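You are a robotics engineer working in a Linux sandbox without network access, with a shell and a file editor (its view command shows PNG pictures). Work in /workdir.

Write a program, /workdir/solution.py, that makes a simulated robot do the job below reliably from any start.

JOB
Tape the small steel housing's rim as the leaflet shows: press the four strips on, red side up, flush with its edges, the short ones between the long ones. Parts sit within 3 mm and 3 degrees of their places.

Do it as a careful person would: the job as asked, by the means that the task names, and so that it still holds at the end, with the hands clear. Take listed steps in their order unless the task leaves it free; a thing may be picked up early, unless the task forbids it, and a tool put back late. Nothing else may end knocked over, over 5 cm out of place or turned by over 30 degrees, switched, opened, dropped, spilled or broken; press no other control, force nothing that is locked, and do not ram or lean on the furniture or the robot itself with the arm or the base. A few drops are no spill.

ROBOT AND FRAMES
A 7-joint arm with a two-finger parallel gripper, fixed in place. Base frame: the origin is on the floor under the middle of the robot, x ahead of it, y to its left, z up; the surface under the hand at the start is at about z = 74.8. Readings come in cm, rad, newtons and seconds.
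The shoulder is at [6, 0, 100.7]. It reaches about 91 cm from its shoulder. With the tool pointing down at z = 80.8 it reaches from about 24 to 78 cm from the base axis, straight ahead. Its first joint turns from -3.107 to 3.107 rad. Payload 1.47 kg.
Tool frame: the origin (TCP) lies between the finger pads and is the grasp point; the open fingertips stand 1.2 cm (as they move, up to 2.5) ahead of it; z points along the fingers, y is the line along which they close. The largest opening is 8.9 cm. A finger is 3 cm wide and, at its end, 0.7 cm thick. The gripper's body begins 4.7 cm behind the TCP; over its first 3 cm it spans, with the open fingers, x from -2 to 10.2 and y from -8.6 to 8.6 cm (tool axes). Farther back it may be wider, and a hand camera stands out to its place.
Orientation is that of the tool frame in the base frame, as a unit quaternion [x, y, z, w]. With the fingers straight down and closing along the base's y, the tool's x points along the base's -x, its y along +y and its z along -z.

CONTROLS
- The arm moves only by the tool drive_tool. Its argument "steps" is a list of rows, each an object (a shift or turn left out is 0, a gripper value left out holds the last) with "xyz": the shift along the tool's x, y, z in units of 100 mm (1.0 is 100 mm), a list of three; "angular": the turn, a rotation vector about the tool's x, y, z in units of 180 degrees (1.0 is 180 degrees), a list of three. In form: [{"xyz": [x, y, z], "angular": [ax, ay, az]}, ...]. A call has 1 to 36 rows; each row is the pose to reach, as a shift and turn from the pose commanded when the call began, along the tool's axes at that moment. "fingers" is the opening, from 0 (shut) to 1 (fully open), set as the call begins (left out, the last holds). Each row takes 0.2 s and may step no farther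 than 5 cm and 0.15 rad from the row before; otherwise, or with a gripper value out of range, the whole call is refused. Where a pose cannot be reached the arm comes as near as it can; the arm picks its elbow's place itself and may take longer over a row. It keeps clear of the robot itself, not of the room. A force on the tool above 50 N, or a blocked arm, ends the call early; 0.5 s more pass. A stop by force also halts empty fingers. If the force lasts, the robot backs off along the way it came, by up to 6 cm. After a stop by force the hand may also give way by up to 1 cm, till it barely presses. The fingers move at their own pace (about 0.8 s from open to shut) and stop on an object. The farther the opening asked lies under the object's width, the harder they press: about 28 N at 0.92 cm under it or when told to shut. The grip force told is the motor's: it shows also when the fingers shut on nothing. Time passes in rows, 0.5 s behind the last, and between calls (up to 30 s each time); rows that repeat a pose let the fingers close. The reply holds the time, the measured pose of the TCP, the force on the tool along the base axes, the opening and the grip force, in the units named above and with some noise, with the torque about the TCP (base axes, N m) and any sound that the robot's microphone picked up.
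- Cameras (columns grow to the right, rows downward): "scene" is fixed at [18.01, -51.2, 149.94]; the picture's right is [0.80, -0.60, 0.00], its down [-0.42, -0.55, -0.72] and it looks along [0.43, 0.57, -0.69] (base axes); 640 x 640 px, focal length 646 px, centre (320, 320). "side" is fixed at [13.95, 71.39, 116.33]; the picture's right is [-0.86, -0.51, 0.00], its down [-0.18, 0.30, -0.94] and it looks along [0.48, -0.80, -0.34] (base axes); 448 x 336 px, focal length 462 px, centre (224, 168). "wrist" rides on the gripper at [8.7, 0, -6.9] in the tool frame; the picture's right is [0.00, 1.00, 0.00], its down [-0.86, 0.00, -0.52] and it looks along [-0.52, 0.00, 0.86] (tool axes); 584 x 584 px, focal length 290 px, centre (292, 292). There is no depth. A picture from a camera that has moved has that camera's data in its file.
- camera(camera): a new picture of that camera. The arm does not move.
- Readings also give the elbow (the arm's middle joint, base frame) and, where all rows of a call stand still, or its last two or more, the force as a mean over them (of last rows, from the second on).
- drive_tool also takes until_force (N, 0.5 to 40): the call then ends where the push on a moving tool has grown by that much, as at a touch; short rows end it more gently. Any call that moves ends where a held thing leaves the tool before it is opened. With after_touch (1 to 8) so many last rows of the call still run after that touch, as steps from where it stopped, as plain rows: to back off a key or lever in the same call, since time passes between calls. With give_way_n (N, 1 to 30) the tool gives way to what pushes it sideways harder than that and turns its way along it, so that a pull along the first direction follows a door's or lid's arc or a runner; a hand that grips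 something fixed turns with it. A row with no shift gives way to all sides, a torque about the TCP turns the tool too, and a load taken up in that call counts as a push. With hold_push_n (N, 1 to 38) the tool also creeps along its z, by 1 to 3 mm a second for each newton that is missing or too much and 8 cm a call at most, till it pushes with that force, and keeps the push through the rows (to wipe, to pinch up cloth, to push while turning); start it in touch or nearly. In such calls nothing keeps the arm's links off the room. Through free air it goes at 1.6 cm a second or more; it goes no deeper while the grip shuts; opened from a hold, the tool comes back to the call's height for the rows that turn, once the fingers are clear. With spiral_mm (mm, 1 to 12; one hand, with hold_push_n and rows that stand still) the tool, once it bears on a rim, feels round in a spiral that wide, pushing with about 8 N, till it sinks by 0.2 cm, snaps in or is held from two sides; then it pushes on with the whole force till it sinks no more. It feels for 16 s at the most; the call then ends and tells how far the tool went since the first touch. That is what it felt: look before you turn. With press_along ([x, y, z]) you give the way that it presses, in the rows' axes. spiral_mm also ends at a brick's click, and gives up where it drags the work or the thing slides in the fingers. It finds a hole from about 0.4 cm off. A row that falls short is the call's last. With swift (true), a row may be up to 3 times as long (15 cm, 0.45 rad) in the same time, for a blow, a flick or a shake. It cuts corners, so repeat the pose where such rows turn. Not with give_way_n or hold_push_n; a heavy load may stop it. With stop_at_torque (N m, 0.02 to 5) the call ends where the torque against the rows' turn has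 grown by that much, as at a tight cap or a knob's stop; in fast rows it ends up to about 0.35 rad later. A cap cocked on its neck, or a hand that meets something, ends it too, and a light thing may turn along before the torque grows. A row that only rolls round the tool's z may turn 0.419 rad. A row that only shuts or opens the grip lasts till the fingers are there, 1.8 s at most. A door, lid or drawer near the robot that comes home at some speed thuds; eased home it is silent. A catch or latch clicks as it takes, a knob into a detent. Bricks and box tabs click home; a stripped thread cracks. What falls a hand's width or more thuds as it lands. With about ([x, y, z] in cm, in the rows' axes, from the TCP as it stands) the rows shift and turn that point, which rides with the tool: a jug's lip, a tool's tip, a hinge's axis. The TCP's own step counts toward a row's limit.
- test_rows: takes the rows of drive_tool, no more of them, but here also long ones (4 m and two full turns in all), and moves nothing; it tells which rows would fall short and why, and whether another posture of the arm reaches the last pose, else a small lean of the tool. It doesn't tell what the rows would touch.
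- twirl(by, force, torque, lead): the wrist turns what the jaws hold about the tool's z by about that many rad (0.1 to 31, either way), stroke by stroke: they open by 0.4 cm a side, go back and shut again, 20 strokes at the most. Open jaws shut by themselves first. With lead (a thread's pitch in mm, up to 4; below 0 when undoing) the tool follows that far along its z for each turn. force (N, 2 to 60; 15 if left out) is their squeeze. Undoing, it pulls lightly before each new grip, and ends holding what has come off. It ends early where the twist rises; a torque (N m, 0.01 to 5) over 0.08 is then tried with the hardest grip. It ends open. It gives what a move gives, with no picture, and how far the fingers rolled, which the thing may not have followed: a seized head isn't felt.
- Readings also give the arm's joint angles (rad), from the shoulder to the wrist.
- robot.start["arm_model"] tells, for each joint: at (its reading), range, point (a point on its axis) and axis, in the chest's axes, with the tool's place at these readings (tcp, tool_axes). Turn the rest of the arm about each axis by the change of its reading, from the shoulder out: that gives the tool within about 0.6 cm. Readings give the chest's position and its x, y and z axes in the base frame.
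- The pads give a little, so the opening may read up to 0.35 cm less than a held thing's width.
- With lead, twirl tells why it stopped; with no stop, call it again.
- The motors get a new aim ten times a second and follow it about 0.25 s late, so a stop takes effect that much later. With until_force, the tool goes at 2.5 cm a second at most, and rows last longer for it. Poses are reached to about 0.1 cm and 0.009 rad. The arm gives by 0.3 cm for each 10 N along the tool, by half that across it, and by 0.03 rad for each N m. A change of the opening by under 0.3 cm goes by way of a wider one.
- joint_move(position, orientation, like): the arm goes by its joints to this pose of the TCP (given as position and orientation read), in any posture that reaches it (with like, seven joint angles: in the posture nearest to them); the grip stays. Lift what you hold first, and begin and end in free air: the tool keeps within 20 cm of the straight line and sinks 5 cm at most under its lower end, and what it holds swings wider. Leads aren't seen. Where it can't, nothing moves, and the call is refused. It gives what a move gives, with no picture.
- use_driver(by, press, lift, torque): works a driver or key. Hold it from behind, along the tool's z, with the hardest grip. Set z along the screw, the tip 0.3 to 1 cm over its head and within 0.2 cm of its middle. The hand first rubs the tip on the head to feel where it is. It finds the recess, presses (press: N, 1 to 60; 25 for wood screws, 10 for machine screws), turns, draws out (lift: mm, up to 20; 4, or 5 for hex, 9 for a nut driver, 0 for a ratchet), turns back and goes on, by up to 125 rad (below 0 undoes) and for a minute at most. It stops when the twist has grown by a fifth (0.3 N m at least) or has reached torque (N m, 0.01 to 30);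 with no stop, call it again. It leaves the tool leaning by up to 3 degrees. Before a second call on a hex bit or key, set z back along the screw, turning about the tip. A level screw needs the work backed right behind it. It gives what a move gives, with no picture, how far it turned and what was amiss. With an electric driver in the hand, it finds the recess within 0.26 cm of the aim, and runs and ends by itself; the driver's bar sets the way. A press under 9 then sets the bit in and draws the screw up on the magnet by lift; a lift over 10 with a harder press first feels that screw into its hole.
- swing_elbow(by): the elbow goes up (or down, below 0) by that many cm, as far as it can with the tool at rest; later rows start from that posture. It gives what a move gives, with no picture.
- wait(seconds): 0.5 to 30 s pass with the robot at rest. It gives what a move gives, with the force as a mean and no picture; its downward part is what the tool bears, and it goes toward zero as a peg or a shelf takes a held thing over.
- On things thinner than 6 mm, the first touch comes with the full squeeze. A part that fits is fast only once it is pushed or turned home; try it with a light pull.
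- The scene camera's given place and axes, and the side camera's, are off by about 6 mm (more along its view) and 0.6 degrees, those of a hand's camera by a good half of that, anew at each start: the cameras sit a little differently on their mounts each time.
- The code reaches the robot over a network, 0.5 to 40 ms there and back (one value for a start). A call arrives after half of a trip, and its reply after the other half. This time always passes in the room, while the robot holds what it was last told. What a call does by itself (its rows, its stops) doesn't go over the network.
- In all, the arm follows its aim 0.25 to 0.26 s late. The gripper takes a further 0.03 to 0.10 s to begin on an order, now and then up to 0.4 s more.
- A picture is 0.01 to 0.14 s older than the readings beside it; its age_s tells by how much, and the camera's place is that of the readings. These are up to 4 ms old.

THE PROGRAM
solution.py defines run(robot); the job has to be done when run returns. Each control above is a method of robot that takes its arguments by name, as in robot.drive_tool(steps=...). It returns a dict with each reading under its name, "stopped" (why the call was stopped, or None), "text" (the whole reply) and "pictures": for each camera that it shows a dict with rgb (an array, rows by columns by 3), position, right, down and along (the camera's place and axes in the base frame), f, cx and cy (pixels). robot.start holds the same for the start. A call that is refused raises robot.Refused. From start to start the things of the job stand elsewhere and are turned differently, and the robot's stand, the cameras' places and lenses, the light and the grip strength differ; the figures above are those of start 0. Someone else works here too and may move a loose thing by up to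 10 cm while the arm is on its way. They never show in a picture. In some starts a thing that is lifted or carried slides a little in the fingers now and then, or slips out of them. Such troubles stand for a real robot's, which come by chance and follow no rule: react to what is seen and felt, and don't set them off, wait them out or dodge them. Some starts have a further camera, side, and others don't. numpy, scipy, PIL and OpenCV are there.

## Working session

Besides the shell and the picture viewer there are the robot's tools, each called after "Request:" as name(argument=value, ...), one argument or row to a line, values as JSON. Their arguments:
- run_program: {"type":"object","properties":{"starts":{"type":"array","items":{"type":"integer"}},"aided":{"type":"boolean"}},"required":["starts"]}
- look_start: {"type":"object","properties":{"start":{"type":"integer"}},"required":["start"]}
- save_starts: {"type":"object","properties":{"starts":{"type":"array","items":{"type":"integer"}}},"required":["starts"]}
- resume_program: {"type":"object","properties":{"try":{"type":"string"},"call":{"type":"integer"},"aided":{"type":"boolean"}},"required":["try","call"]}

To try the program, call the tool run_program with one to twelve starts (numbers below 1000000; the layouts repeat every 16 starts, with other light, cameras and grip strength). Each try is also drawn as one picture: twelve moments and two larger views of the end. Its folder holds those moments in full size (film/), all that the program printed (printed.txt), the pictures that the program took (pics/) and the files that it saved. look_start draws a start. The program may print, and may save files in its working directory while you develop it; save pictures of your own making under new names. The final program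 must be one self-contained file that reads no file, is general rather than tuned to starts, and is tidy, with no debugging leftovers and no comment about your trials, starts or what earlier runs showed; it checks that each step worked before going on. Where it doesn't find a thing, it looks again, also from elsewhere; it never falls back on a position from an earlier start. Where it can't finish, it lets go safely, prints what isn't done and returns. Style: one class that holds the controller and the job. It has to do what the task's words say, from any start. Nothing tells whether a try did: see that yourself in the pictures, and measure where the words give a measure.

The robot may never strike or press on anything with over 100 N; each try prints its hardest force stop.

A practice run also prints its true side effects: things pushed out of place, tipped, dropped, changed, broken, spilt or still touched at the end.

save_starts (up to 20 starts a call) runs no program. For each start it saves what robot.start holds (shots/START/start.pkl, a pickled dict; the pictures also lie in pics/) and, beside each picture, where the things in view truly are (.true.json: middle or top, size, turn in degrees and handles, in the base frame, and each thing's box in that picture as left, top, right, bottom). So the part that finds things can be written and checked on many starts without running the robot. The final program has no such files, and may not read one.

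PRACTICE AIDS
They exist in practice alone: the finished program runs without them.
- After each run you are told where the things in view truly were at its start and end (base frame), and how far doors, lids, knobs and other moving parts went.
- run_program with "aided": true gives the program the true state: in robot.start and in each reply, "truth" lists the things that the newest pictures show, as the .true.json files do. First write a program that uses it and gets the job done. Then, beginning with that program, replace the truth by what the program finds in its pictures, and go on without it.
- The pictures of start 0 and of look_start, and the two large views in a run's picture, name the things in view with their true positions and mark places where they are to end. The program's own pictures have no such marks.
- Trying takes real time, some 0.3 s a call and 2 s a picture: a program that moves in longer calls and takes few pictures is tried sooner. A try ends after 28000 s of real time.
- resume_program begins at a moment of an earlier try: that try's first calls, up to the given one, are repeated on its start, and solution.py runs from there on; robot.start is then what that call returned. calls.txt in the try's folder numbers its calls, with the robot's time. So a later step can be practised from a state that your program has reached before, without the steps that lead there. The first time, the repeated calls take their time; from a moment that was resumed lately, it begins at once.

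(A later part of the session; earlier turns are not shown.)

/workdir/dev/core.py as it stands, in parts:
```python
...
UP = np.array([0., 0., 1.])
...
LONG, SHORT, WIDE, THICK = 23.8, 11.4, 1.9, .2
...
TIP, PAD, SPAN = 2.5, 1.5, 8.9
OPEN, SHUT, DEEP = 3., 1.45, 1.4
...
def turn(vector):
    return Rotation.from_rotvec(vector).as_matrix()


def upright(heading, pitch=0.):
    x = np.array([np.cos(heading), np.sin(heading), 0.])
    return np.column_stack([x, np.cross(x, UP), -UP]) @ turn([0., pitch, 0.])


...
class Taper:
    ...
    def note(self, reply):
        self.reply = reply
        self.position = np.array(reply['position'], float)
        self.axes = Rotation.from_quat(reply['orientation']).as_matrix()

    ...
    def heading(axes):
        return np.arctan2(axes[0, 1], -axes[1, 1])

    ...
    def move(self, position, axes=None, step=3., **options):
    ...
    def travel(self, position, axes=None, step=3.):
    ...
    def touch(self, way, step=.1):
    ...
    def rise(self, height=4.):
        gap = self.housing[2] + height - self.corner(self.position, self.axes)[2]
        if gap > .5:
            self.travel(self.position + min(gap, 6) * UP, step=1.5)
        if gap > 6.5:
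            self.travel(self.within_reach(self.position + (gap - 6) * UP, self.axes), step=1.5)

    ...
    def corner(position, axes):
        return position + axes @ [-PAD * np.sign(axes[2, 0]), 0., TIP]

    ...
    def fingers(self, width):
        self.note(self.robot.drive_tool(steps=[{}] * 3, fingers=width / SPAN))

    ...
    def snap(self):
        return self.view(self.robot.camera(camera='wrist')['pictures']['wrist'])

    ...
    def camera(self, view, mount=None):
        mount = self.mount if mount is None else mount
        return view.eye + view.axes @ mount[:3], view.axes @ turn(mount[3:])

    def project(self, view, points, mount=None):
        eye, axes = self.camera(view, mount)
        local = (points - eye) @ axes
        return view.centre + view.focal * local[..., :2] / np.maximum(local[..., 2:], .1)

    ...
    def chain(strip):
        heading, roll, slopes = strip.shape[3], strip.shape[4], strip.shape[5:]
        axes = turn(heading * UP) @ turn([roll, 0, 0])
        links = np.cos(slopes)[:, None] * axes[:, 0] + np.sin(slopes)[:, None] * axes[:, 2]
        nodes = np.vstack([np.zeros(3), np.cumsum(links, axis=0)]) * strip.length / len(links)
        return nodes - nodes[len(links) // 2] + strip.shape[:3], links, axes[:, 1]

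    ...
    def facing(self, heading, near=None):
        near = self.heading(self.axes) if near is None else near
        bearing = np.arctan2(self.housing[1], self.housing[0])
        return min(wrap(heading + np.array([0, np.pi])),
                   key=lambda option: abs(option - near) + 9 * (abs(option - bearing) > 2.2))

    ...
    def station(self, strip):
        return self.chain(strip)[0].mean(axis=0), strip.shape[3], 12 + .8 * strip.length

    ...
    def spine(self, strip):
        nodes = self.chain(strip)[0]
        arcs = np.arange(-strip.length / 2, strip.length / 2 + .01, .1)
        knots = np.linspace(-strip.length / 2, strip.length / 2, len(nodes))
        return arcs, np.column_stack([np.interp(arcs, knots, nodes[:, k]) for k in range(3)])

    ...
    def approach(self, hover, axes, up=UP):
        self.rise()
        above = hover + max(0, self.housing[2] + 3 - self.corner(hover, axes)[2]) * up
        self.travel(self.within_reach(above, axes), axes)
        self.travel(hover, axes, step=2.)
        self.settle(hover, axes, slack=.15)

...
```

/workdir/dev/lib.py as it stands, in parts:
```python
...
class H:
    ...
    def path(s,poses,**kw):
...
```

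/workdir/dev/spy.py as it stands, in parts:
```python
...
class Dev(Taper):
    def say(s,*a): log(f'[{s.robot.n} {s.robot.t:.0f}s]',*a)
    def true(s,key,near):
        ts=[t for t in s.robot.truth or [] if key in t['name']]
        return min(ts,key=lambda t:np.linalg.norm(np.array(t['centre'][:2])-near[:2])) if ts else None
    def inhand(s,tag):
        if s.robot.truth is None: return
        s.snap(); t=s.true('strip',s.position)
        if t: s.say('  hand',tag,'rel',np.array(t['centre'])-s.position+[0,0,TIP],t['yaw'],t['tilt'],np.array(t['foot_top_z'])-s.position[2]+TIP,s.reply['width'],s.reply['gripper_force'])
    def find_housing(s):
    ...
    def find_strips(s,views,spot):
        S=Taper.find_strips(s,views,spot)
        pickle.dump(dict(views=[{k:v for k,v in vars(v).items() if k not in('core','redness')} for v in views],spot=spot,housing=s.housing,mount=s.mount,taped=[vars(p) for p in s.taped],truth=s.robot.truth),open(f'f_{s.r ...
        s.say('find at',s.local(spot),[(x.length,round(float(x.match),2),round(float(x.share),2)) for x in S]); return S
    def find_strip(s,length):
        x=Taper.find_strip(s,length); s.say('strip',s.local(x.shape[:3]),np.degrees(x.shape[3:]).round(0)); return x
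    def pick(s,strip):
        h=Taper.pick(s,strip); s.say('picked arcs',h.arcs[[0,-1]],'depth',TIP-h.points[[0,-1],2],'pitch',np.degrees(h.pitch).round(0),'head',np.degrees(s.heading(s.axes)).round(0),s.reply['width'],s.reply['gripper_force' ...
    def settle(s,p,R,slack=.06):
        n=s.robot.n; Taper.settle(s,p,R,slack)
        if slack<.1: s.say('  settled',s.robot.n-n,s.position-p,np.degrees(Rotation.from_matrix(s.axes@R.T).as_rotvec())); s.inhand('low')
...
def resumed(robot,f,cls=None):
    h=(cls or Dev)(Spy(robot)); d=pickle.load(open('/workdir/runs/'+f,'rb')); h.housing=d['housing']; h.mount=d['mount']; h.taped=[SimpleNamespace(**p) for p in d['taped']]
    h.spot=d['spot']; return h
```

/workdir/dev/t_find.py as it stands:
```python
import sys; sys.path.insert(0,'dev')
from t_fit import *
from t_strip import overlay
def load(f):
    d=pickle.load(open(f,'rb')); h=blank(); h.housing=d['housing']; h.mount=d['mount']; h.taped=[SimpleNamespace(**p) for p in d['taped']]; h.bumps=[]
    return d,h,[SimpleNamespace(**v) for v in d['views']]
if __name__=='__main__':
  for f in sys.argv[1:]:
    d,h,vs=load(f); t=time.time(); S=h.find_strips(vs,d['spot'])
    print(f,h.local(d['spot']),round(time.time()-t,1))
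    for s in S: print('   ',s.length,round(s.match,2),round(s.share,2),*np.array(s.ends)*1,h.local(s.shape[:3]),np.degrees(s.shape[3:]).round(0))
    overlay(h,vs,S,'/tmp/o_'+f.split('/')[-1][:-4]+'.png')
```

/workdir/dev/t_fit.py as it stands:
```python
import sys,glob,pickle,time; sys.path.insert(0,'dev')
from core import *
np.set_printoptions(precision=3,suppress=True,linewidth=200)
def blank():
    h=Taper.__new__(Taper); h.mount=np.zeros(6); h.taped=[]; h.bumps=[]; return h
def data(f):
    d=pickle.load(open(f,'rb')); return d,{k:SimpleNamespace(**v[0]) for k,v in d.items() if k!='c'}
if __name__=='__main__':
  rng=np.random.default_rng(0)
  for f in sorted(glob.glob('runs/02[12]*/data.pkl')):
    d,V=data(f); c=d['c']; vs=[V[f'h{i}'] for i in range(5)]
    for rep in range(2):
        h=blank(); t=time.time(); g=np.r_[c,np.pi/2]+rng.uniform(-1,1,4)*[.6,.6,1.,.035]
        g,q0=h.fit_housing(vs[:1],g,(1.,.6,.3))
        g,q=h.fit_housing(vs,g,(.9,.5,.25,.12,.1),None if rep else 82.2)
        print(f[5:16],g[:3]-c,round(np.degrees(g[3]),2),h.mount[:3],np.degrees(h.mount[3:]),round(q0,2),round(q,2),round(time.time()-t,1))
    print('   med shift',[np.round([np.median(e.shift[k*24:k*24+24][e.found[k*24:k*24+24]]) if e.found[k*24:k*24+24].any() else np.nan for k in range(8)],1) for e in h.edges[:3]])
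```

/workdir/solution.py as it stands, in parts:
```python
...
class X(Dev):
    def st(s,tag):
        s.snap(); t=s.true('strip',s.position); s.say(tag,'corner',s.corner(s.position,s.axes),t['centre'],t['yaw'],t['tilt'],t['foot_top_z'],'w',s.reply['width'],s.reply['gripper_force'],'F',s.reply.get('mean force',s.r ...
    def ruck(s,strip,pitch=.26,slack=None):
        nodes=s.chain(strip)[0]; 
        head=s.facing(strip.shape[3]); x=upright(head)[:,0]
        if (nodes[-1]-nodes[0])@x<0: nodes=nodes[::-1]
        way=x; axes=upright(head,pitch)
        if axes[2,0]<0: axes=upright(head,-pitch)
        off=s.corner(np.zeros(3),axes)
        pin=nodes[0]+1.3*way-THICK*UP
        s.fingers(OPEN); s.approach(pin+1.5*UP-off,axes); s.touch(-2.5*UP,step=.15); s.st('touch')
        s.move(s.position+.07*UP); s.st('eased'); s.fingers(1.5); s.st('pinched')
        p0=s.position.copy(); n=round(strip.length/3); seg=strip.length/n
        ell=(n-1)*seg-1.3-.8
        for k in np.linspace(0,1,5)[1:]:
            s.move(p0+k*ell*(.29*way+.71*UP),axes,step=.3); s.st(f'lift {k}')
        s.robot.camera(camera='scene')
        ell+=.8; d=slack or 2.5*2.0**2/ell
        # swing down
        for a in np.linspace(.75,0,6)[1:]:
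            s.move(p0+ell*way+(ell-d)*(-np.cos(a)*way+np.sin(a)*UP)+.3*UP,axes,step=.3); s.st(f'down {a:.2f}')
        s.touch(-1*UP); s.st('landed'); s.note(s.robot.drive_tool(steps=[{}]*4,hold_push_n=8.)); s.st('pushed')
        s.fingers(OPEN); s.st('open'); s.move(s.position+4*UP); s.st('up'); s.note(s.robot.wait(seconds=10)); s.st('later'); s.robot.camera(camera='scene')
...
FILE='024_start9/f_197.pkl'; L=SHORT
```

View /tmp/m.png

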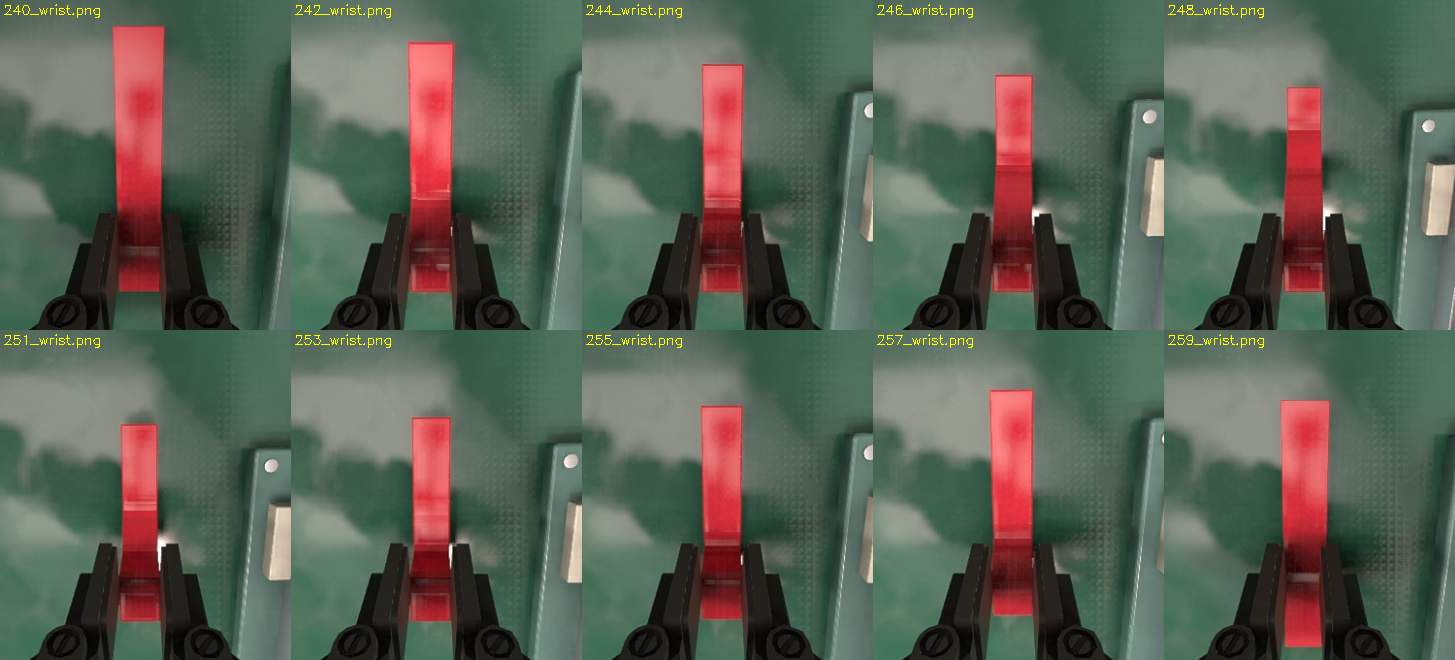

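View /tmp/m2.png

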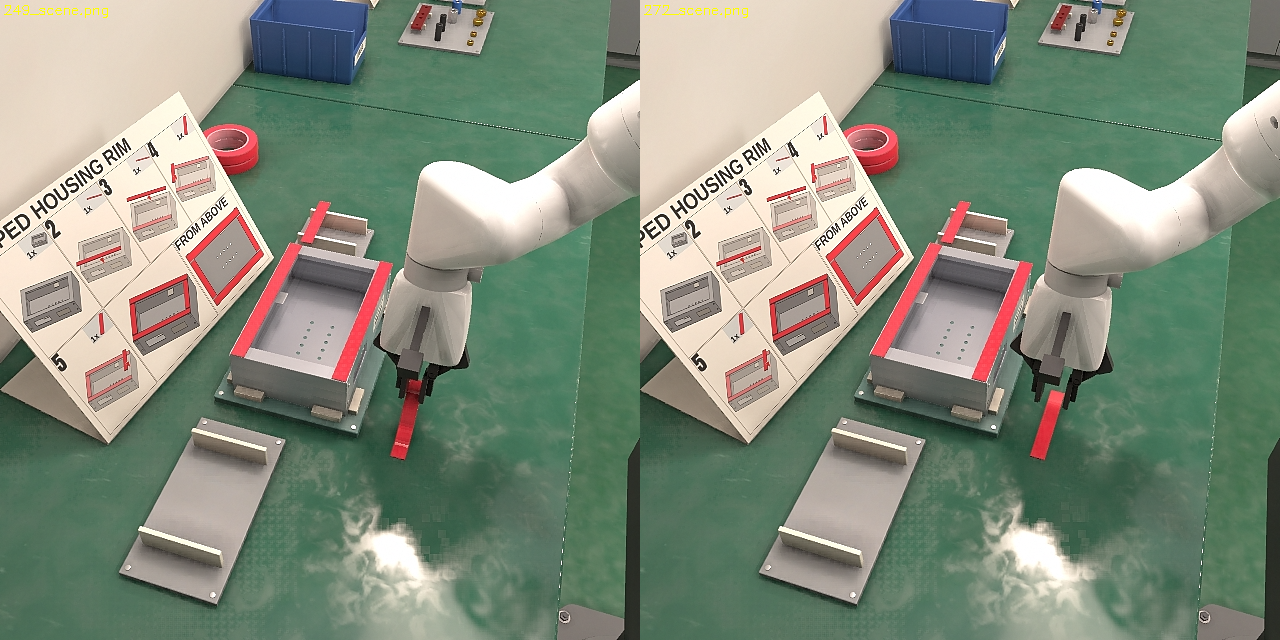

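```bash
cd /workdir; cat > dev/e21.py <<'E'
class X(Dev):
    def st(s,tag):
        s.snap(); t=s.true('strip',s.position); s.say(tag,'corner',s.corner(s.position,s.axes),t['centre'],t['yaw'],t['tilt'],t['foot_top_z'],'w',s.reply['width'],s.reply['gripper_force'],'F',s.reply.get('mean force',s.reply['force']))
    def ruck(s,strip,pitch=.26):
        nodes=s.chain(strip)[0]; 
        head=s.facing(strip.shape[3]); x=upright(head)[:,0]
        if (nodes[-1]-nodes[0])@x<0: nodes=nodes[::-1]
        way=x; axes=upright(head,pitch)
        if axes[2,0]>0: axes=upright(head,-pitch)
        local=axes.T@s.corner(np.zeros(3),axes); across=np.cross(way,UP)
        def pose(p,tilt=0.):
            R=turn(tilt*across)@axes; return p-R@local,R
        pin=nodes[0]+1.6*way-THICK*UP
        s.fingers(OPEN); s.approach(*pose(pin+1.5*UP)); s.touch(-2.5*UP,step=.15); s.st('touch')
        s.move(s.position+.07*UP); s.fingers(1.5); s.st('pinched')
        p0=s.corner(s.position,s.axes); n=round(strip.length/3); seg=strip.length/n
        stub=seg-1.6; free=(n-2)*seg
        def arc(r,a): return p0+r*(way*(1-np.cos(a))+np.sin(a)*UP)
        s.move(*pose(arc(free-.8,.75)),step=.3); s.st('lift')
        low=1.3/free
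        for a in np.linspace(.75,low,4)[1:]:
            s.move(*pose(arc(free,a)+.08*way),step=.3); s.st(f'down {a:.2f}')
        hinge=arc(free,low)+.08*way+stub*way
        def tilted(h,t): return pose(h-stub*(turn(t*across)@way),t)
        s.move(*tilted(hinge,.45),step=.2); s.st('tilted')
        d=SLACK*free
        s.move(*tilted(hinge+d*way,.45),step=.2); s.st('pushed')
        s.move(*pose(p0+d*way+.5*UP),step=.3); s.st('level')
        s.touch(-1*UP); s.st('landed'); s.note(s.robot.drive_tool(steps=[{}]*4,hold_push_n=5.)); s.st('pushed')
        s.fingers(OPEN); s.st('open'); s.move(s.position+4*UP); s.st('up'); s.note(s.robot.wait(seconds=10)); s.st('later'); s.robot.camera(camera='scene')
def run(robot):
  try:
    h=resumed(robot,FILE,X); h.fingers(OPEN); h.hints[L].append((h.spot,h.heading(h.axes),32.))
    strip=h.find_strip(L); h.ruck(strip); h.hints[L].append(h.station(strip)); strip=h.find_strip(L)
    hold=h.pick(strip)
    for i in range(8): h.move(h.position+.4*UP,step=.2); h.st('pull')
    h.rise(10); h.st('up')
  except Exception as e: print(repr(e))
E
(cat dev/core.py dev/spy.py dev/e21.py; echo "FILE='024_start9/f_197.pkl'; L=SHORT; SLACK=.2") > solution.py
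```

```text
(no output)
```

Request:
resume_program(
  try="024_start9",
  call=189,
  aided=true,
)

```text
start 9: the program ran to its end; ended at 334 s after 50 calls; force stops 0; side effects: none; picture: runs/028_start9/film.png
truly, at the start (base frame, cm): long foam tape strip middle [63.9, 15.1, 77.7], turned -90.0 degrees; long foam tape strip middle [69.9, 13.5, 77.7], turned -90.0 degrees; short foam tape strip middle [63.8, -37.5, 78.1], turned -91.0 degrees; short foam tape strip middle [69.8, -37.9, 78.1], turned -89.0 degrees; small steel housing middle [62.3, -14.7, 78.7], turned -90.0 degrees
truly, at the end (base frame, cm): long foam tape strip middle [55.3, -14.6, 82.3], turned -91.0 degrees; long foam tape strip middle [69.3, -14.5, 82.3], turned -90.0 degrees; short foam tape strip middle [46.3, -3.8, 74.1], turned -91.0 degrees; short foam tape strip middle [69.8, -37.9, 78.1], turned -89.0 degrees; small steel housing middle [62.4, -14.6, 78.7], turned -90.0 degrees
LookupError('it lies flat')
```

```bash
cd /workdir; cut -c1-190 runs/028_start9/log.txt
```

```text
[7 283s] find at [-16.62 -16.1   -5.  ] [(11.4, 1.0, 1.0)]
[7 283s] strip [ -9.71 -16.09  -8.05] [89.  2.  0. -1. -0.  0.]
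[13 293s] touch corner [46.14 -8.92 74.  ] [46.3, -4.9, 74.1] -91.0 0 [74.0, 74.2] w 2.97 0.0 F [-0.7, 0.0, 0.5]
[16 295s] pinched corner [46.18 -9.01 74.09] [46.3, -4.9, 74.1] -91.0 0 [74.0, 74.2] w 1.87 9.9 F [-0.43, 0.13, 0.02]
[18 299s] lift corner [46.17 -7.6  77.35] [46.3, -4.2, 75.8] -92.0 43 [74.0, 77.6] w 1.87 8.8 F [0.7, 0.6, -0.7]
[20 300s] down 0.58 corner [46.16 -8.03 77.21] [46.3, -4.4, 75.7] -91.0 36 [74.0, 77.5] w 1.87 9.3 F [-0.5, -0.3, 0.7]
[22 301s] down 0.40 corner [46.18 -8.44 76.29] [46.3, -4.6, 75.3] -91.0 25 [74.0, 76.5] w 1.87 8.8 F [-0.9, -0.1, -0.3]
[24 303s] down 0.23 corner [46.2  -8.74 75.38] [46.3, -4.7, 74.8] -91.0 10 [74.0, 75.6] w 1.87 9.3 F [-1.9, 0.6, 0.1]
[26 305s] tilted corner [ 46.26 -11.61  74.31] [46.4, -4.6, 74.6] -91.0 9 [74.0, 75.3] w 1.82 8.0 F [-0.3, 0.5, 0.0]
[28 307s] pushed corner [ 46.04 -10.45  74.18] [46.1, -3.4, 74.6] -90.0 8 [74.0, 75.1] w 1.82 9.0 F [0.2, 0.5, -0.2]
[30 309s] level corner [46.15 -7.89 74.71] [46.2, -3.8, 74.5] -91.0 1 [74.0, 74.9] w 1.82 8.7 F [-0.3, -1.3, 0.4]
[33 312s] landed corner [46.22 -7.93 74.18] [46.3, -3.8, 74.1] -91.0 1 [74.0, 74.3] w 1.82 8.1 F [0.7, -0.6, 0.7]
[35 313s] pushed corner [46.22 -7.93 74.09] [46.3, -3.8, 74.1] -91.0 0 [74.0, 74.2] w 1.82 9.2 F [-2.64, 1.07, 4.58]
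[37 315s] open corner [46.21 -7.93 74.09] [46.3, -3.8, 74.1] -91.0 0 [74.0, 74.2] w 2.99 0.1 F [-0.03, -0.03, -0.05]
[39 316s] up corner [46.22 -7.91 78.03] [46.3, -3.8, 74.1] -91.0 0 [74.0, 74.2] w 2.99 0.1 F [-0.8, -0.4, 0.2]
[41 327s] later corner [46.22 -7.9  78.04] [46.3, -3.8, 74.1] -91.0 0 [74.0, 74.2] w 2.99 0.0 F [-0.03, 0.02, -0.01]
[50 334s] find at [ -9.71 -16.09  -8.03] [(11.4, 0.99, 1.0)]
[50 334s] strip [-10.88 -16.07  -7.95] [89.  1.  0. -0.  0. -1.]
```

```bash
cd /workdir; for r in 016 017 018 019; do echo == $r; cut -c1-230 runs/${r}_start8/printed.txt | head -24; done
```

```text
== 016
bench [ 41.97 -15.04  76.52]
STOP stopped in row 4: the held thing left the tool; the commanded pose is now the measured one
1.6 6 0 hp 76.53 (np.float64(76.52), 4.6) [z76.68 [74.0, 74.2] t0 w1.66 g1.8 F9.0] [z77.20 [74.0, 74.2] t0 w1.59 g0.0 F0.4] [z77.10 [74.0, 74.2] t0 w1.59 g0.0 F0.6]
1.0 6 0 hp 76.51 (np.float64(76.51), 5.7) [z76.69 [74.0, 74.2] t0 w0.95 g0.0 F5.2] [z80.43 [74.0, 74.2] t0 w0.95 g0.0 F0.5] [z80.49 [74.0, 74.2] t0 w0.95 g0.1 F0.1]
STOP stopped in row 4: the held thing left the tool; the commanded pose is now the measured one
1.6 15 0 hp 76.52 (np.float64(76.51), 13.4) [z76.53 [74.0, 74.2] t0 w1.87 g6.2 F15.4] [z77.04 [74.0, 74.2] t0 w1.63 g0.0 F0.9] [z76.89 [74.0, 74.2] t0 w1.63 g0.0 F-1.0]
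STOP stopped in row 4: the held thing left the tool; the commanded pose is now the measured one
1.0 15 1.4 hp 76.51 (np.float64(76.49), 14.7) [z76.70 [74.0, 74.2] t0 w1.04 g1.6 F16.5] [z76.89 [74.0, 74.2] t0 w0.95 g0.1 F0.2] [z76.88 [74.0, 74.2] t0 w0.95 g0.2 F0.1]
1.6 25 1.4 hp 76.5 (np.float64(76.49), 26.5) [z76.70 [74.0, 74.2] t0 w1.65 g0.7 F4.5] [z80.55 [74.0, 74.2] t0 w1.65 g0.2 F-0.5] [z80.53 [74.0, 74.2] t0 w1.65 g0.0 F0.1]
1.6 0.3 0 pos 76.52 (np.float64(76.52), 6.5) [z76.72 [74.0, 74.2] t0 w1.61 g0.5 F-0.1] [z80.71 [74.0, 74.2] t0 w1.61 g0.0 F0.7] [z80.73 [74.0, 74.2] t0 w1.61 g0.0 F-0.7]
STOP stopped in row 4: the held thing left the tool; the commanded pose is now the measured one
1.0 0.5 1.4 pos 76.52 (np.float64(76.5), 11.9) [z76.70 [74.0, 74.2] t0 w1.13 g3.0 F17.3] [z77.26 [74.0, 74.2] t0 w0.93 g0.1 F0.0] [z77.25 [74.0, 74.2] t0 w0.93 g0.1 F0.7]
1.6 0.8 1.4 pos 76.5 (np.float64(76.49), 18.8) [z76.68 [74.0, 74.2] t0 w1.6 g0.3 F5.1] [z80.53 [74.0, 74.2] t0 w1.6 g0.0 F-0.8] [z80.52 [74.0, 74.2] t0 w1.6 g0.2 F0.9]
== 017
pitch 0 corner z 0.040000000000011915 [-0.1, 1.0, 0.3]
pitch 5 corner z -0.011220359350852527 [0.0, -0.3, 0.4]
pitch 10 corner z 0.017508350969086428 [0.2, -1.0, 1.4]
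pitch 20 corner z 0.01773823304673383 [0.5, 0.0, 0.5]
pitch 30 corner z 0.004936490538915428 [-0.3, 0.0, 0.7]
pitch 45 corner z 0.001572875253819439 [0.6, -0.5, 0.5]
pitch -10 corner z -0.002491649030909593 [-0.6, 0.2, 0.1]
pitch -30 corner z -0.005063509461089688 [-0.3, -0.6, 0.7]
STOP stopped in row 4: the held thing left the tool; the commanded pose is now the measured one
20 1.7 0 76.89 (np.float64(76.88), 5.3) [z76.89 [74.0, 74.2] t0 w1.87 g4.9 F6.0] [z77.83 [74.0, 74.2] t0 w1.68 g0.1 F-0.7] [z77.76 [74.0, 74.2] t0 w1.68 g0.1 F0.0]
STOP stopped in row 4: the held thing left the tool; the commanded pose is now the measured one
20 1.4 0 76.88 (np.float64(76.88), 5.4) [z76.90 [74.0, 74.2] t0 w1.88 g12.1 F4.6] [z77.84 [74.0, 74.2] t0 w1.39 g0.0 F0.5] [z77.83 [74.0, 74.2] t0 w1.39 g0.1 F-0.8]
STOP stopped in row 4: the held thing left the tool; the commanded pose is now the measured one
10 1.7 0 76.73 (np.float64(76.71), 4.3) [z76.73 [74.0, 74.2] t0 w1.89 g4.4 F5.5] [z77.54 [74.0, 74.2] t0 w1.75 g0.0 F0.5] [z77.50 [74.0, 74.2] t0 w1.75 g0.2 F0.2]
STOP stopped in row 5: the held thing left the tool; the commanded pose is now the measured one
10 1.0 0 76.73 (np.float64(76.72), 5.2) [z76.73 [74.0, 74.2] t0 w1.89 g21.5 F5.6] [z77.89 [74.0, 74.2] t0 w1.03 g0.0 F-0.4] [z77.95 [74.0, 74.2] t0 w1.03 g0.0 F0.4]
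STOP stopped in row 5: the held thing left the tool; the commanded pose is now the measured one
20 1.0 0 76.87 (np.float64(76.87), 4.2) [z76.89 [74.0, 74.2] t0 w1.86 g20.1 F4.8] [z78.20 [74.0, 74.2] t0 w1.06 g0.0 F0.0] [z78.15 [74.0, 74.2] t0 w1.06 g0.0 F-0.6]
40 1.7 0 76.89 (np.float64(76.88), 6.5) [z76.87 [74.0, 74.3] t1 w1.87 g5.3 F5.2] [z80.72 [76.9, 78.1] t1 w1.87 g4.9 F0.3] [z80.61 [76.8, 78.0] t1 w1.87 g5.2 F-0.4]
STOP stopped in row 4: the held thing left the tool; the commanded pose is now the measured one
40 1.4 0 76.88 (np.float64(76.87), 6.6) [z76.89 [74.0, 74.2] t0 w1.87 g13.8 F7.0] [z78.01 [74.0, 74.2] t0 w1.36 g0.1 F0.0] [z78.03 [74.0, 74.2] t0 w1.28 g0.0 F-0.6]
STOP stopped in row 4: the held thing left the tool; the commanded pose is now the measured one
30 1.7 0 76.93 (np.float64(76.92), 6.2) [z76.94 [74.0, 74.2] t0 w1.88 g5.5 F5.4] [z77.69 [74.0, 74.2] t0 w1.68 g0.0 F0.0] [z77.66 [74.0, 74.2] t0 w1.68 g0.1 F0.3]
STOP stopped in row 4: the held thing left the tool; the commanded pose is now the measured one
== 018
20 1.7 1.4 0 76.87 [z76.89 [74.0, 74.2] t0 w1.88 g4.7 F0.32]
     [z76.92 [74.0, 74.2] t0 w1.88 g5.4 F-0.05]
STOP stopped in row 1: the held thing left the tool; the commanded pose is now the measured one
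     [z77.17 [74.0, 74.2] t0 w1.68 g0.1 F0.1]
   [z81.04 [74.0, 74.2] t0 w1.68 g0.1 F-0.1] [z80.99 [74.0, 74.2] t0 w1.68 g0.1 F-0.4]
20 1.0 1.4 0 76.87 [z76.89 [74.0, 74.2] t0 w1.86 g21.8 F0.98]
     [z76.89 [74.0, 74.2] t0 w1.86 g21.6 F0.24]
     [z76.89 [74.0, 74.2] t0 w1.86 g21.6 F-0.36]
     [z76.89 [74.0, 74.2] t0 w1.86 g20.9 F-3.66]
     [z76.91 [74.0, 74.2] t0 w1.86 g22.0 F-13.02]
STOP stopped in row 3: the held thing left the tool; the commanded pose is now the measured one
     [z78.16 [74.0, 74.3] t0 w0.97 g0.2 F1.41]
   [z82.14 [74.0, 74.3] t0 w0.97 g0.1 F-1.1] [z82.07 [74.0, 74.3] t0 w0.97 g0.1 F0.3]
20 1.7 4.5 0 76.87 [z76.88 [74.0, 74.3] t0 w1.87 g3.8 F0.3]
     [z76.88 [74.0, 74.3] t0 w1.87 g3.5 F0.37]
     [z76.95 [74.0, 74.3] t0 w1.87 g3.2 F-1.83]
     [z76.99 [74.0, 74.4] t0 w1.87 g2.9 F-1.63]
     [z77.32 [74.0, 74.8] t4 w1.87 g3.4 F0.04]
     [z77.64 [74.0, 75.1] t8 w1.87 g3.3 F-0.08]
   [z81.74 [74.0, 79.2] t34 w1.87 g3.9 F-0.3] [z81.65 [74.1, 79.2] t32 w1.87 g3.6 F0.3]
40 1.0 1.4 0 76.91 [z76.90 [74.0, 74.2] t0 w1.87 g21.8 F0.44]
     [z77.00 [74.0, 74.3] t2 w1.87 g22.3 F0.62]
     [z77.13 [74.0, 74.5] t4 w1.87 g22.1 F0.08]
     [z77.14 [74.0, 74.5] t4 w1.87 g21.8 F0.26]
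== 019
fallen shove from [ 42.  -14.9  74.1] [z76.83 [41.4, -14.9, 74.1] [74.0, 74.2] y-91.0 t0 w2.97 g0.6 F[0.86, -0.18, 0.04]]
waited shove from [ 41.4 -14.9  74.1] [z76.87 [41.4, -14.9, 74.1] [74.0, 74.2] y-91.0 t0 w3.16 g5.2 F[10.31, 0.25, -3.81]]
pinch 15 1.7 0.07 (np.float64(76.92), -0.04) (np.float64(76.93), -0.13, 1.8, 3.5) stopped in row 3: the force on the tool changed by as much as was asked; the commanded pose now lies on the row's line, as far along as the tool got
pinch 15 1.5 0.07 (np.float64(76.82), 0.22) (np.float64(76.92), 1.15, 1.84, 7.0) stopped in row 3: the force on the tool changed by as much as was asked; the commanded pose now lies on the row's line, as far along as the tool got 
pinch 15 1.0 0.07 (np.float64(76.91), -0.01) (np.float64(76.94), -0.03, 1.73, 15.8) stopped in row 3: the force on the tool changed by as much as was asked; the commanded pose now lies on the row's line, as far along as the tool g
after shove from [ 41.4 -14.9  74.1] [z76.96 [41.4, -14.9, 74.1] [74.0, 74.2] y-91.0 t0 w3.01 g1.3 F[3.22, 0.43, 2.19]]
fallen shove from [ 35.  -14.7  74.2] [z76.85 [34.9, -14.7, 74.1] [74.0, 74.2] y-89.0 t0 w3.12 g4.1 F[8.25, 1.09, -2.09]]
waited shove from [ 34.9 -14.7  74.1] [z76.87 [34.9, -14.7, 74.1] [74.0, 74.2] y-89.0 t0 w3.2 g5.0 F[11.47, 1.38, -3.4]]
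pinch 30 1.7 0.07 (np.float64(76.97), -0.07) (np.float64(76.96), -0.07, 1.93, 4.9) stopped in row 3: the force on the tool changed by as much as was asked; the commanded pose now lies on the row's line, as far along as the tool go
pinch 30 1.5 0.07 (np.float64(77.05), -0.02) (np.float64(77.03), 0.3, 1.84, 6.9) stopped in row 4: the force on the tool changed by as much as was asked; the commanded pose now lies on the row's line, as far along as the tool got 
pinch 30 1.0 0.07 (np.float64(76.92), -0.12) (np.float64(76.93), 0.53, 1.89, 20.3) stopped in row 2: the force on the tool changed by as much as was asked; the commanded pose now lies on the row's line, as far along as the tool go
after shove from [ 34.9 -14.7  74.1] [z76.98 [34.9, -14.7, 74.1] [74.0, 74.2] y-89.0 t0 w3.0 g1.7 F[8.39, 1.57, -1.55]]
```

```bash
cd /workdir; cat > dev/e22.py <<'E'
class X(Dev):
    def st(s,tag):
        s.snap(); t=s.true('strip',s.position); s.say(tag,s.corner(s.position,s.axes),t['centre'],t['tilt'],t['foot_top_z'],'w',s.reply['width'],s.reply['gripper_force'],'F',s.reply.get('mean force',s.reply['force']))
    def F(s):
        s.note(s.robot.wait(seconds=1.)); return np.array(s.reply.get('mean force',s.reply['force']))
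    def setup(s):
        s.snap(); t=s.true('short',np.array([46.,-5])); s.c=np.array(t['centre']); s.head=np.radians(t['yaw']+180); s.way=upright(s.head)[:,0]; s.R=upright(s.head,.26)
        if s.R[2,0]>0: s.R=upright(s.head,-.26)
        s.off=s.corner(np.zeros(3),s.R)
    def pinch(s):
        s.setup(); pin=s.c-4.2*s.way; pin[2]=74
        s.fingers(OPEN); s.move(pin+2.5*UP-s.off,s.R); s.touch(-3*UP,step=.15); s.move(s.position+.07*UP); s.fingers(1.5); s.st('pinched'); s.p0=s.position.copy()
    def drag(s,tag,d,n=5):
        p=s.position.copy(); o=[]
        for k in range(1,n+1): s.move(p+d*k/n,s.R,step=.1); o.append(s.F()[1:].round(1).tolist())
        s.say(tag,o); s.st('   ')
    def dab(s,run,f):
        s.fingers(OPEN); s.move(s.position+3*UP); s.setup(); s.fingers(.5); p=s.c+run*s.way; p[2]=74.2+TIP; s.move(p+1.5*UP,upright(s.head)); s.move(p+.1*UP,step=.4)
        s.note(s.robot.drive_tool(steps=[{}]*6,hold_push_n=f)); s.say('dab',run,s.reply['force']); s.move(s.position+3*UP)
    def peelall(s):
        o=[]
        for r in np.arange(.5,11,.5):
            s.move(s.p0+r*(.29*s.way+.71*UP),s.R,step=.2); o.append(s.F()[2].round(1))
        s.say('peel',np.array(o)); s.st('peeled')
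def run(robot):
  try:
    h=resumed(robot,FILE,X); h.fingers(OPEN); h.move(np.array([46.,-12,88]),upright(np.pi/2))
    h.pinch(); h.drag('pull along, as dropped',-.5*h.way); h.move(h.p0); h.peelall()
    h.move(h.p0+1.*UP,step=.3); h.st('rest'); h.drag('pull after rest',-.5*h.way); h.note(robot.wait(seconds=25)); h.drag('pull after 25 s',-.5*h.way)
    for f in (3.,8.,20.):
        h.move(np.r_[h.position[:2],h.p0[2]+.15],step=.3); h.dab(4.3,f); h.pinch(); h.drag(f'push after dab {f}',.3*h.way,3); h.move(h.p0); h.peelall()
  except Exception as e: print(repr(e))
E
(cat dev/core.py dev/spy.py dev/e22.py; echo "FILE='024_start9/f_197.pkl'") > solution.py
```

```text
(no output)
```

Request:
resume_program(
  try="024_start9",
  call=189,
  aided=true,
)

```text
start 9: the program ran to its end; ended at 699 s after 294 calls; force stops 0; side effects: rim short is still touched; picture: runs/029_start9/film.png
truly, at the start (base frame, cm): long foam tape strip middle [63.9, 15.1, 77.7], turned -90.0 degrees; long foam tape strip middle [69.9, 13.5, 77.7], turned -90.0 degrees; short foam tape strip middle [63.8, -37.5, 78.1], turned -91.0 degrees; short foam tape strip middle [69.8, -37.9, 78.1], turned -89.0 degrees; small steel housing middle [62.3, -14.7, 78.7], turned -90.0 degrees
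truly, at the end (base frame, cm): long foam tape strip middle [55.3, -14.6, 82.3], turned -91.0 degrees; long foam tape strip middle [69.3, -14.5, 82.3], turned -90.0 degrees; short foam tape strip middle [46.5, 2.8, 78.9], turned -92.0 degrees; short foam tape strip middle [69.8, -37.9, 78.1], turned -89.0 degrees; small steel housing middle [62.4, -14.6, 78.7], turned -90.0 degrees; taping leaflet middle [88.2, -12.0, 87.3], turned -101.0 degrees
```

```bash
cd /workdir; cut -c1-190 runs/029_start9/log.txt
```

```text
[10 290s] pinched [46.17 -9.15 74.07] [46.3, -4.9, 74.1] 0 [74.0, 74.2] w 1.86 9.1 F [-0.2, 0.06, 0.14]
[20 304s] pull along, as dropped [[2.6, 0.6], [6.0, 1.6], [9.1, 1.1], [9.1, -0.3], [9.1, 0.4]]
[21 304s]     [46.17 -9.64 74.06] [46.3, -4.9, 74.1] 0 [74.0, 74.2] w 1.86 9.4 F [-1.14, 9.09, 0.38]
   !! 23 307.0 stopped in row 5: the held thing left the tool; the commanded pose is  [46.24, -9.73, 77.27]
[64 364s] peel [-0.1 -0.1  0.1  0.1 -0.3  0.2  0.1 -0.2 -0.1  0.1  0.1 -0.3  0.   0.1 -0.1  0.  -0.   0.1 -0.1  0.  -0.2]
[65 364s] peeled [46.22 -6.1  81.55] [46.3, -4.9, 74.1] 0 [74.0, 74.2] w 1.47 0.0 F [-0.17, -0.12, -0.21]
[67 370s] rest [46.21 -9.18 75.19] [46.3, -4.9, 74.1] 0 [74.0, 74.2] w 1.47 0.1 F [-0.2, -0.3, 0.2]
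[77 383s] pull after rest [[0.0, 0.1], [0.1, 0.1], [0.0, -0.0], [0.0, 0.2], [-0.1, 0.2]]
[78 383s]     [46.25 -9.67 75.26] [46.3, -4.9, 74.1] 0 [74.0, 74.2] w 1.47 0.0 F [0.21, -0.08, 0.15]
[88 421s] pull after 25 s [[-0.0, -0.0], [0.1, -0.2], [-0.2, 0.2], [0.2, -0.1], [-0.0, -0.0]]
[89 421s]     [ 46.22 -10.21  75.25] [46.3, -4.9, 74.1] 0 [74.0, 74.2] w 1.47 0.2 F [-0.42, -0.03, -0.01]
[97 432s] dab 4.3 [-0.9, 0.6, 6.4]
   !! 98 433.0 stopped in row 3: the held thing left the tool; the commanded pose is  [46.58, -0.63, 77.75]
[106 444s] pinched [46.17 -9.12 74.03] [46.3, -4.9, 74.1] 0 [74.0, 74.2] w 1.92 10.0 F [-1.89, -0.11, 1.16]
[112 453s] push after dab 3.0 [[-2.2, 0.4], [-5.6, 0.3], [-8.8, 1.2]]
[113 453s]     [46.19 -9.05 74.03] [46.3, -4.9, 74.1] 0 [74.0, 74.2] w 1.92 9.1 F [-4.21, -8.82, 1.2]
[156 511s] peel [ 1.3  2.6  1.6 -0.1 -0.1 -0.  -0.4  0.2  0.2  0.  -0.1  0.1 -0.  -0.2  0.1  0.  -0.   0.1 -0.1  0.1 -0.1]
[157 511s] peeled [46.25 -6.07 81.54] [46.4, -3.1, 78.9] 39 [76.1, 81.8] w 1.92 8.7 F [0.04, -0.02, -0.07]
[165 526s] dab 4.3 [-1.1, -0.8, 6.8]
[174 538s] pinched [46.17 -6.17 74.09] [46.3, -2.0, 74.1] 0 [74.0, 74.2] w 1.86 7.5 F [-0.79, 0.06, 1.07]
[180 546s] push after dab 8.0 [[-2.3, 2.5], [-5.7, 0.3], [-7.9, -0.0]]
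[181 546s]     [46.17 -6.04 74.16] [46.3, -2.0, 74.1] 0 [74.0, 74.3] w 1.87 8.4 F [1.1, -7.94, -0.03]
[224 605s] peel [ 0.6  1.9  1.8  0.1 -0.5 -0.  -0.6 -0.2 -0.1 -0.  -1.1 -0.1 -0.  -0.1 -0.  -0.1 -0.1  0.  -0.  -0.   0. ]
[225 605s] peeled [46.24 -3.11 81.53] [46.3, -0.1, 78.9] 38 [76.1, 81.8] w 1.82 7.6 F [0.02, -0.08, 0.01]
[233 619s] dab 4.3 [-7.0, -0.2, 21.1]
   !! 234 620.4 stopped in row 3: the held thing left the tool; the commanded pose is  [46.62, 5.18, 77.61]
[242 632s] pinched [46.32 -3.39 74.1 ] [46.4, 0.8, 74.1] 0 [74.0, 74.2] w 1.85 7.6 F [0.37, 0.1, 0.16]
[248 640s] push after dab 20.0 [[-2.3, -0.2], [-3.7, 1.2], [-7.9, 1.3]]
[249 640s]     [46.33 -3.3  74.1 ] [46.4, 0.8, 74.1] 0 [74.0, 74.2] w 1.85 7.7 F [1.56, -7.93, 1.3]
[292 699s] peel [ 0.9  1.8  1.6  0.2 -0.   0.2 -0.1  0.4 -0.1  0.   0.1 -0.1 -0.3  0.2 -0.  -0.   0.  -0.  -0.1 -0.3 -0.3]
[293 699s] peeled [46.4  -0.3  81.47] [46.5, 2.8, 78.9] 38 [76.1, 81.7] w 1.85 8.6 F [-0.04, -0.18, -0.26]
```

```bash
cd /workdir; cat > dev/e21.py <<'E'
class X(Dev):
    def st(s,tag):
        s.snap(); t=s.true('strip',s.position); s.say(tag,s.corner(s.position,s.axes),t['centre'],t['yaw'],t['tilt'],t['foot_top_z'],'w',s.reply['width'],s.reply['gripper_force'],'F',s.reply.get('mean force',s.reply['force']))
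    def F(s):
        s.note(s.robot.wait(seconds=.5)); return np.array(s.reply.get('mean force',s.reply['force']))
    def ruck(s,strip,pitch=.26):
        nodes=s.chain(strip)[0]; 
        head=s.facing(strip.shape[3]); x=upright(head)[:,0]
        if (nodes[-1]-nodes[0])@x<0: nodes=nodes[::-1]
        way=x; axes=upright(head,pitch)
        if axes[2,0]>0: axes=upright(head,-pitch)
        local=axes.T@s.corner(np.zeros(3),axes); across=np.cross(way,UP)
        def pose(p,tilt=0.):
            R=turn(tilt*across)@axes; return p-R@local,R
        p=nodes[-1]-1.4*way+TIP*UP
        s.fingers(.5); s.approach(p+1.5*UP,upright(head)); s.move(p+.1*UP,step=.4); s.note(s.robot.drive_tool(steps=[{}]*6,hold_push_n=12.)); s.travel(s.position+3*UP)
        pin=nodes[0]+1.6*way-THICK*UP
        s.fingers(OPEN); s.travel(*pose(pin+1.5*UP)); s.settle(*pose(pin+1.5*UP),slack=.11); s.touch(-2.5*UP,step=.15); s.st('touch')
        s.move(s.position+.07*UP); s.fingers(1.5); s.st('pinched')
        p0=s.corner(s.position,s.axes); n=round(strip.length/3); seg=strip.length/n
        stub=seg-1.6; free=(n-2)*seg
        def arc(r,a): return p0+r*(way*(1-np.cos(a))+np.sin(a)*UP)
        s.move(*pose(arc(free-1.3,.75)),step=.3); s.st('lift')
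        hinge=p0+1.5*UP+(stub+.7)*way
        def tilted(h,t): return pose(h-stub*(turn(t*across)@way),t)
        s.move(*tilted(hinge+(1.5*UP+1.5*way)*(free>10),.45),step=.3); s.move(*tilted(hinge,.45),step=.3); s.st('tilted')
        o=[]
        for k in range(15):
            s.move(s.position-.08*way,step=.1); f=s.F()@way; o.append(f.round(1))
            if f>1.5: break
        s.say(o); s.st('taut')
        d=SLACK*free
        s.move(*tilted(hinge+(d-.7)*way,.45),step=.2); s.st('pushed')
        s.move(*pose(p0+d*way+.5*UP),step=.3); s.st('level')
        s.touch(-1*UP); s.st('landed'); s.note(s.robot.drive_tool(steps=[{}]*4,hold_push_n=5.)); s.st('pushed')
        s.fingers(OPEN); s.st('open'); s.move(s.position+4*UP); s.st('up'); s.note(s.robot.wait(seconds=10)); s.st('later'); s.robot.camera(camera='scene')
def run(robot):
  try:
    h=resumed(robot,FILE,X); h.fingers(OPEN); h.hints[L].append((h.spot,h.heading(h.axes),32.))
    strip=h.find_strip(L); h.ruck(strip); h.hints[L].append(h.station(strip)); strip=h.find_strip(L)
    hold=h.pick(strip)
    for i in range(8): h.move(h.position+.3*UP,step=.2); h.F(); h.st('pull')
    h.rise(10); h.st('up')
  except Exception as e: print(repr(e))
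E
(cat dev/core.py dev/spy.py dev/e21.py; echo "FILE='024_start9/f_197.pkl'; L=SHORT; SLACK=.2") > solution.py
```

```text
(no output)
```

Request:
resume_program(
  try="024_start9",
  call=189,
  aided=true,
)

```text
start 9: the program ran to its end; ended at 370 s after 82 calls; force stops 0; side effects: none; picture: runs/030_start9/film.png
truly, at the start (base frame, cm): long foam tape strip middle [63.9, 15.1, 77.7], turned -90.0 degrees; long foam tape strip middle [69.9, 13.5, 77.7], turned -90.0 degrees; short foam tape strip middle [63.8, -37.5, 78.1], turned -91.0 degrees; short foam tape strip middle [69.8, -37.9, 78.1], turned -89.0 degrees; small steel housing middle [62.3, -14.7, 78.7], turned -90.0 degrees
truly, at the end (base frame, cm): long foam tape strip middle [55.3, -14.6, 82.3], turned -91.0 degrees; long foam tape strip middle [69.3, -14.5, 82.3], turned -90.0 degrees; short foam tape strip middle [46.3, -3.7, 74.1], turned -90.0 degrees; short foam tape strip middle [69.8, -37.9, 78.1], turned -89.0 degrees; small steel housing middle [62.4, -14.6, 78.7], turned -90.0 degrees; taping leaflet middle [88.2, -12.0, 87.3], turned -101.0 degrees
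LookupError('it lies flat')
```

```bash
cd /workdir; cut -c1-190 runs/030_start9/log.txt | sed 's/np.float64//g'
```

```text
[7 283s] find at [-16.62 -16.1   -5.  ] [(11.4, 1.0, 1.0)]
[7 283s] strip [ -9.71 -16.09  -8.04] [89.  2.  0. -1. -0. -0.]
[19 302s] touch [46.32 -8.87 73.99] [46.3, -4.9, 74.1] -91.0 0 [74.0, 74.2] w 2.99 0.1 F [-0.7, -0.1, 0.2]
[22 304s] pinched [46.19 -8.86 74.04] [46.3, -4.9, 74.1] -91.0 0 [74.0, 74.2] w 1.9 10.1 F [-1.84, 0.06, 1.53]
[24 307s] lift [46.25 -7.76 76.99] [46.3, -4.4, 75.7] -91.0 34 [74.0, 77.3] w 1.9 10.4 F [-3.5, -0.1, -0.4]
[27 311s] tilted [ 46.11 -10.9   74.46] [46.2, -4.0, 74.7] -90.0 10 [74.0, 75.4] w 1.9 8.7 F [-0.7, 0.3, 0.0]
[57 340s] [(-0.0), (-0.4), (0.2), (0.1), (0.2), (-0.2), (0.2), (0.0), (0.1), (0.2), np.flo
[58 340s] taut [ 46.08 -12.18  74.35] [46.2, -5.3, 74.6] -90.0 9 [74.0, 75.3] w 1.9 9.0 F [-0.39, -0.11, 0.08]
[60 343s] pushed [ 46.13 -10.56  74.44] [46.3, -3.7, 74.7] -91.0 10 [74.0, 75.4] w 1.9 9.2 F [-0.1, 0.5, 0.2]
[62 345s] level [46.26 -7.67 74.63] [46.3, -3.7, 74.5] -90.0 6 [74.0, 74.9] w 1.9 8.6 F [-0.2, -0.1, -1.0]
[65 348s] landed [46.24 -7.71 74.1 ] [46.3, -3.7, 74.2] -90.0 0 [74.0, 74.4] w 1.9 9.0 F [0.8, 0.3, -1.0]
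[67 349s] pushed [46.25 -7.72 74.04] [46.3, -3.7, 74.1] -90.0 0 [74.0, 74.2] w 1.9 9.7 F [-0.73, 0.38, 4.11]
[69 351s] open [46.31 -7.7  74.  ] [46.3, -3.7, 74.1] -90.0 0 [74.0, 74.2] w 3.03 0.0 F [0.86, 0.13, 3.04]
[71 352s] up [46.29 -7.67 77.84] [46.3, -3.7, 74.1] -90.0 0 [74.0, 74.2] w 3.03 0.1 F [0.6, -0.1, 0.0]
[73 362s] later [46.3  -7.68 77.83] [46.3, -3.7, 74.1] -90.0 0 [74.0, 74.2] w 3.03 0.1 F [0.05, 0.07, 0.05]
[82 370s] find at [ -9.71 -16.09  -8.03] [(11.4, 1.0, 1.0)]
[82 370s] strip [-11.   -16.07  -8.06] [90.  0. -1.  0.  0. -1.]
```

```bash
cd /workdir; cat > dev/t_seg.py <<'E'
import sys; sys.path.insert(0,'dev')
from t_find import *
rows=[]
for f in ['runs/023_start8/f_025.pkl','runs/023_start8/f_098.pkl']+sorted(glob.glob('runs/025_start[3467]/f_02*.pkl')):
    d,h,vs=load(f); S=h.find_strips(vs,d['spot'])
    for s in S[:2]:
        arcs,sp=h.spine(s); n,l,side=h.chain(s)
        for v in vs[::2]:
            px=np.array([h.project(v,sp+k*side) for k in np.linspace(-.7,.7,14)]).astype(np.float32)
            im=cv2.remap(v.rgb.astype(np.float32),px,None,cv2.INTER_CUBIC).sum(2); im=(im-im.mean())*4+128
            rows.append(np.clip(im,0,255))
im=np.vstack(rows); im=cv2.resize(im,None,fx=5,fy=2)
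cv2.imwrite('/tmp/m.png',im)
E
python dev/t_seg.py
```

```text
[ WARN:0@10.305] global loadsave.cpp:1063 imwrite_ Unsupported depth image for selected encoder is fallbacked to CV_8U.
```

View /tmp/m.png

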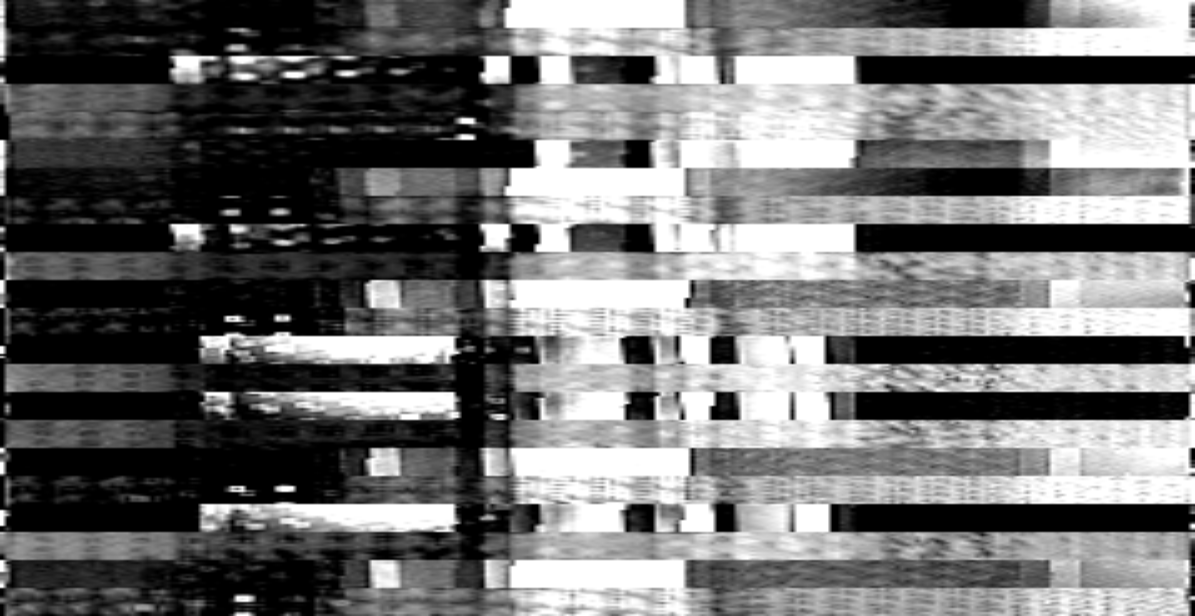

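```bash
cd /workdir; python - <<'E'
s=open('dev/e22.py').read()
s=s[:s.index('def run(robot)')]+'''
    def probe(s,tag,h):
        ell=9.12-2.28
        s.move(s.p0+h*UP+(ell-np.sqrt(ell**2-h*h)+.25+.25*h)*s.way,s.R,step=.1); s.st(tag+f' at {h}'); o=[]
        for k in range(12):
            s.move(s.position-.1*s.way,s.R,step=.1); f=s.F(); o.append(f[1:].round(1).tolist())
            if f[1]>2: break
        s.say('    pull',o); s.st('    ')
def run(robot):
  try:
    h=resumed(robot,FILE,X); h.fingers(OPEN); h.move(np.array([46.,-12,88]),upright(np.pi/2))
    for f,runs in ((0,()),(12.,(4.4,)),(25.,(4.4,)),(25.,(4.4,2.3))):
        for r in runs: h.dab(r,f)
        h.pinch(); h.p0=h.p0+.05*UP
        for z in (.5,1.2): h.probe(f'dab {f} {runs}',z)
        h.move(np.r_[h.position[:2],h.p0[2]+.15],step=.3)
  except Exception as e: print(repr(e))
'''
open('dev/e23.py','w').write(s)
E
(cat dev/core.py dev/spy.py dev/e23.py; echo "FILE='024_start9/f_197.pkl'") > solution.py
```

```text
(no output)
```

Request:
resume_program(
  try="024_start9",
  call=189,
  aided=true,
)

```text
start 9: the program ran to its end; ended at 532 s after 202 calls; force stops 0; side effects: rim short is still touched; picture: runs/031_start9/film.png
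truly, at the start (base frame, cm): long foam tape strip middle [63.9, 15.1, 77.7], turned -90.0 degrees; long foam tape strip middle [69.9, 13.5, 77.7], turned -90.0 degrees; short foam tape strip middle [63.8, -37.5, 78.1], turned -91.0 degrees; short foam tape strip middle [69.8, -37.9, 78.1], turned -89.0 degrees; small steel housing middle [62.3, -14.7, 78.7], turned -90.0 degrees
truly, at the end (base frame, cm): long foam tape strip middle [55.3, -14.6, 82.3], turned -91.0 degrees; long foam tape strip middle [69.3, -14.5, 82.3], turned -90.0 degrees; short foam tape strip middle [46.2, -5.5, 74.2], turned -89.0 degrees; short foam tape strip middle [69.8, -37.9, 78.1], turned -89.0 degrees; small steel housing middle [62.4, -14.6, 78.7], turned -90.0 degrees; taping leaflet middle [88.2, -12.0, 87.3], turned -101.0 degrees
```

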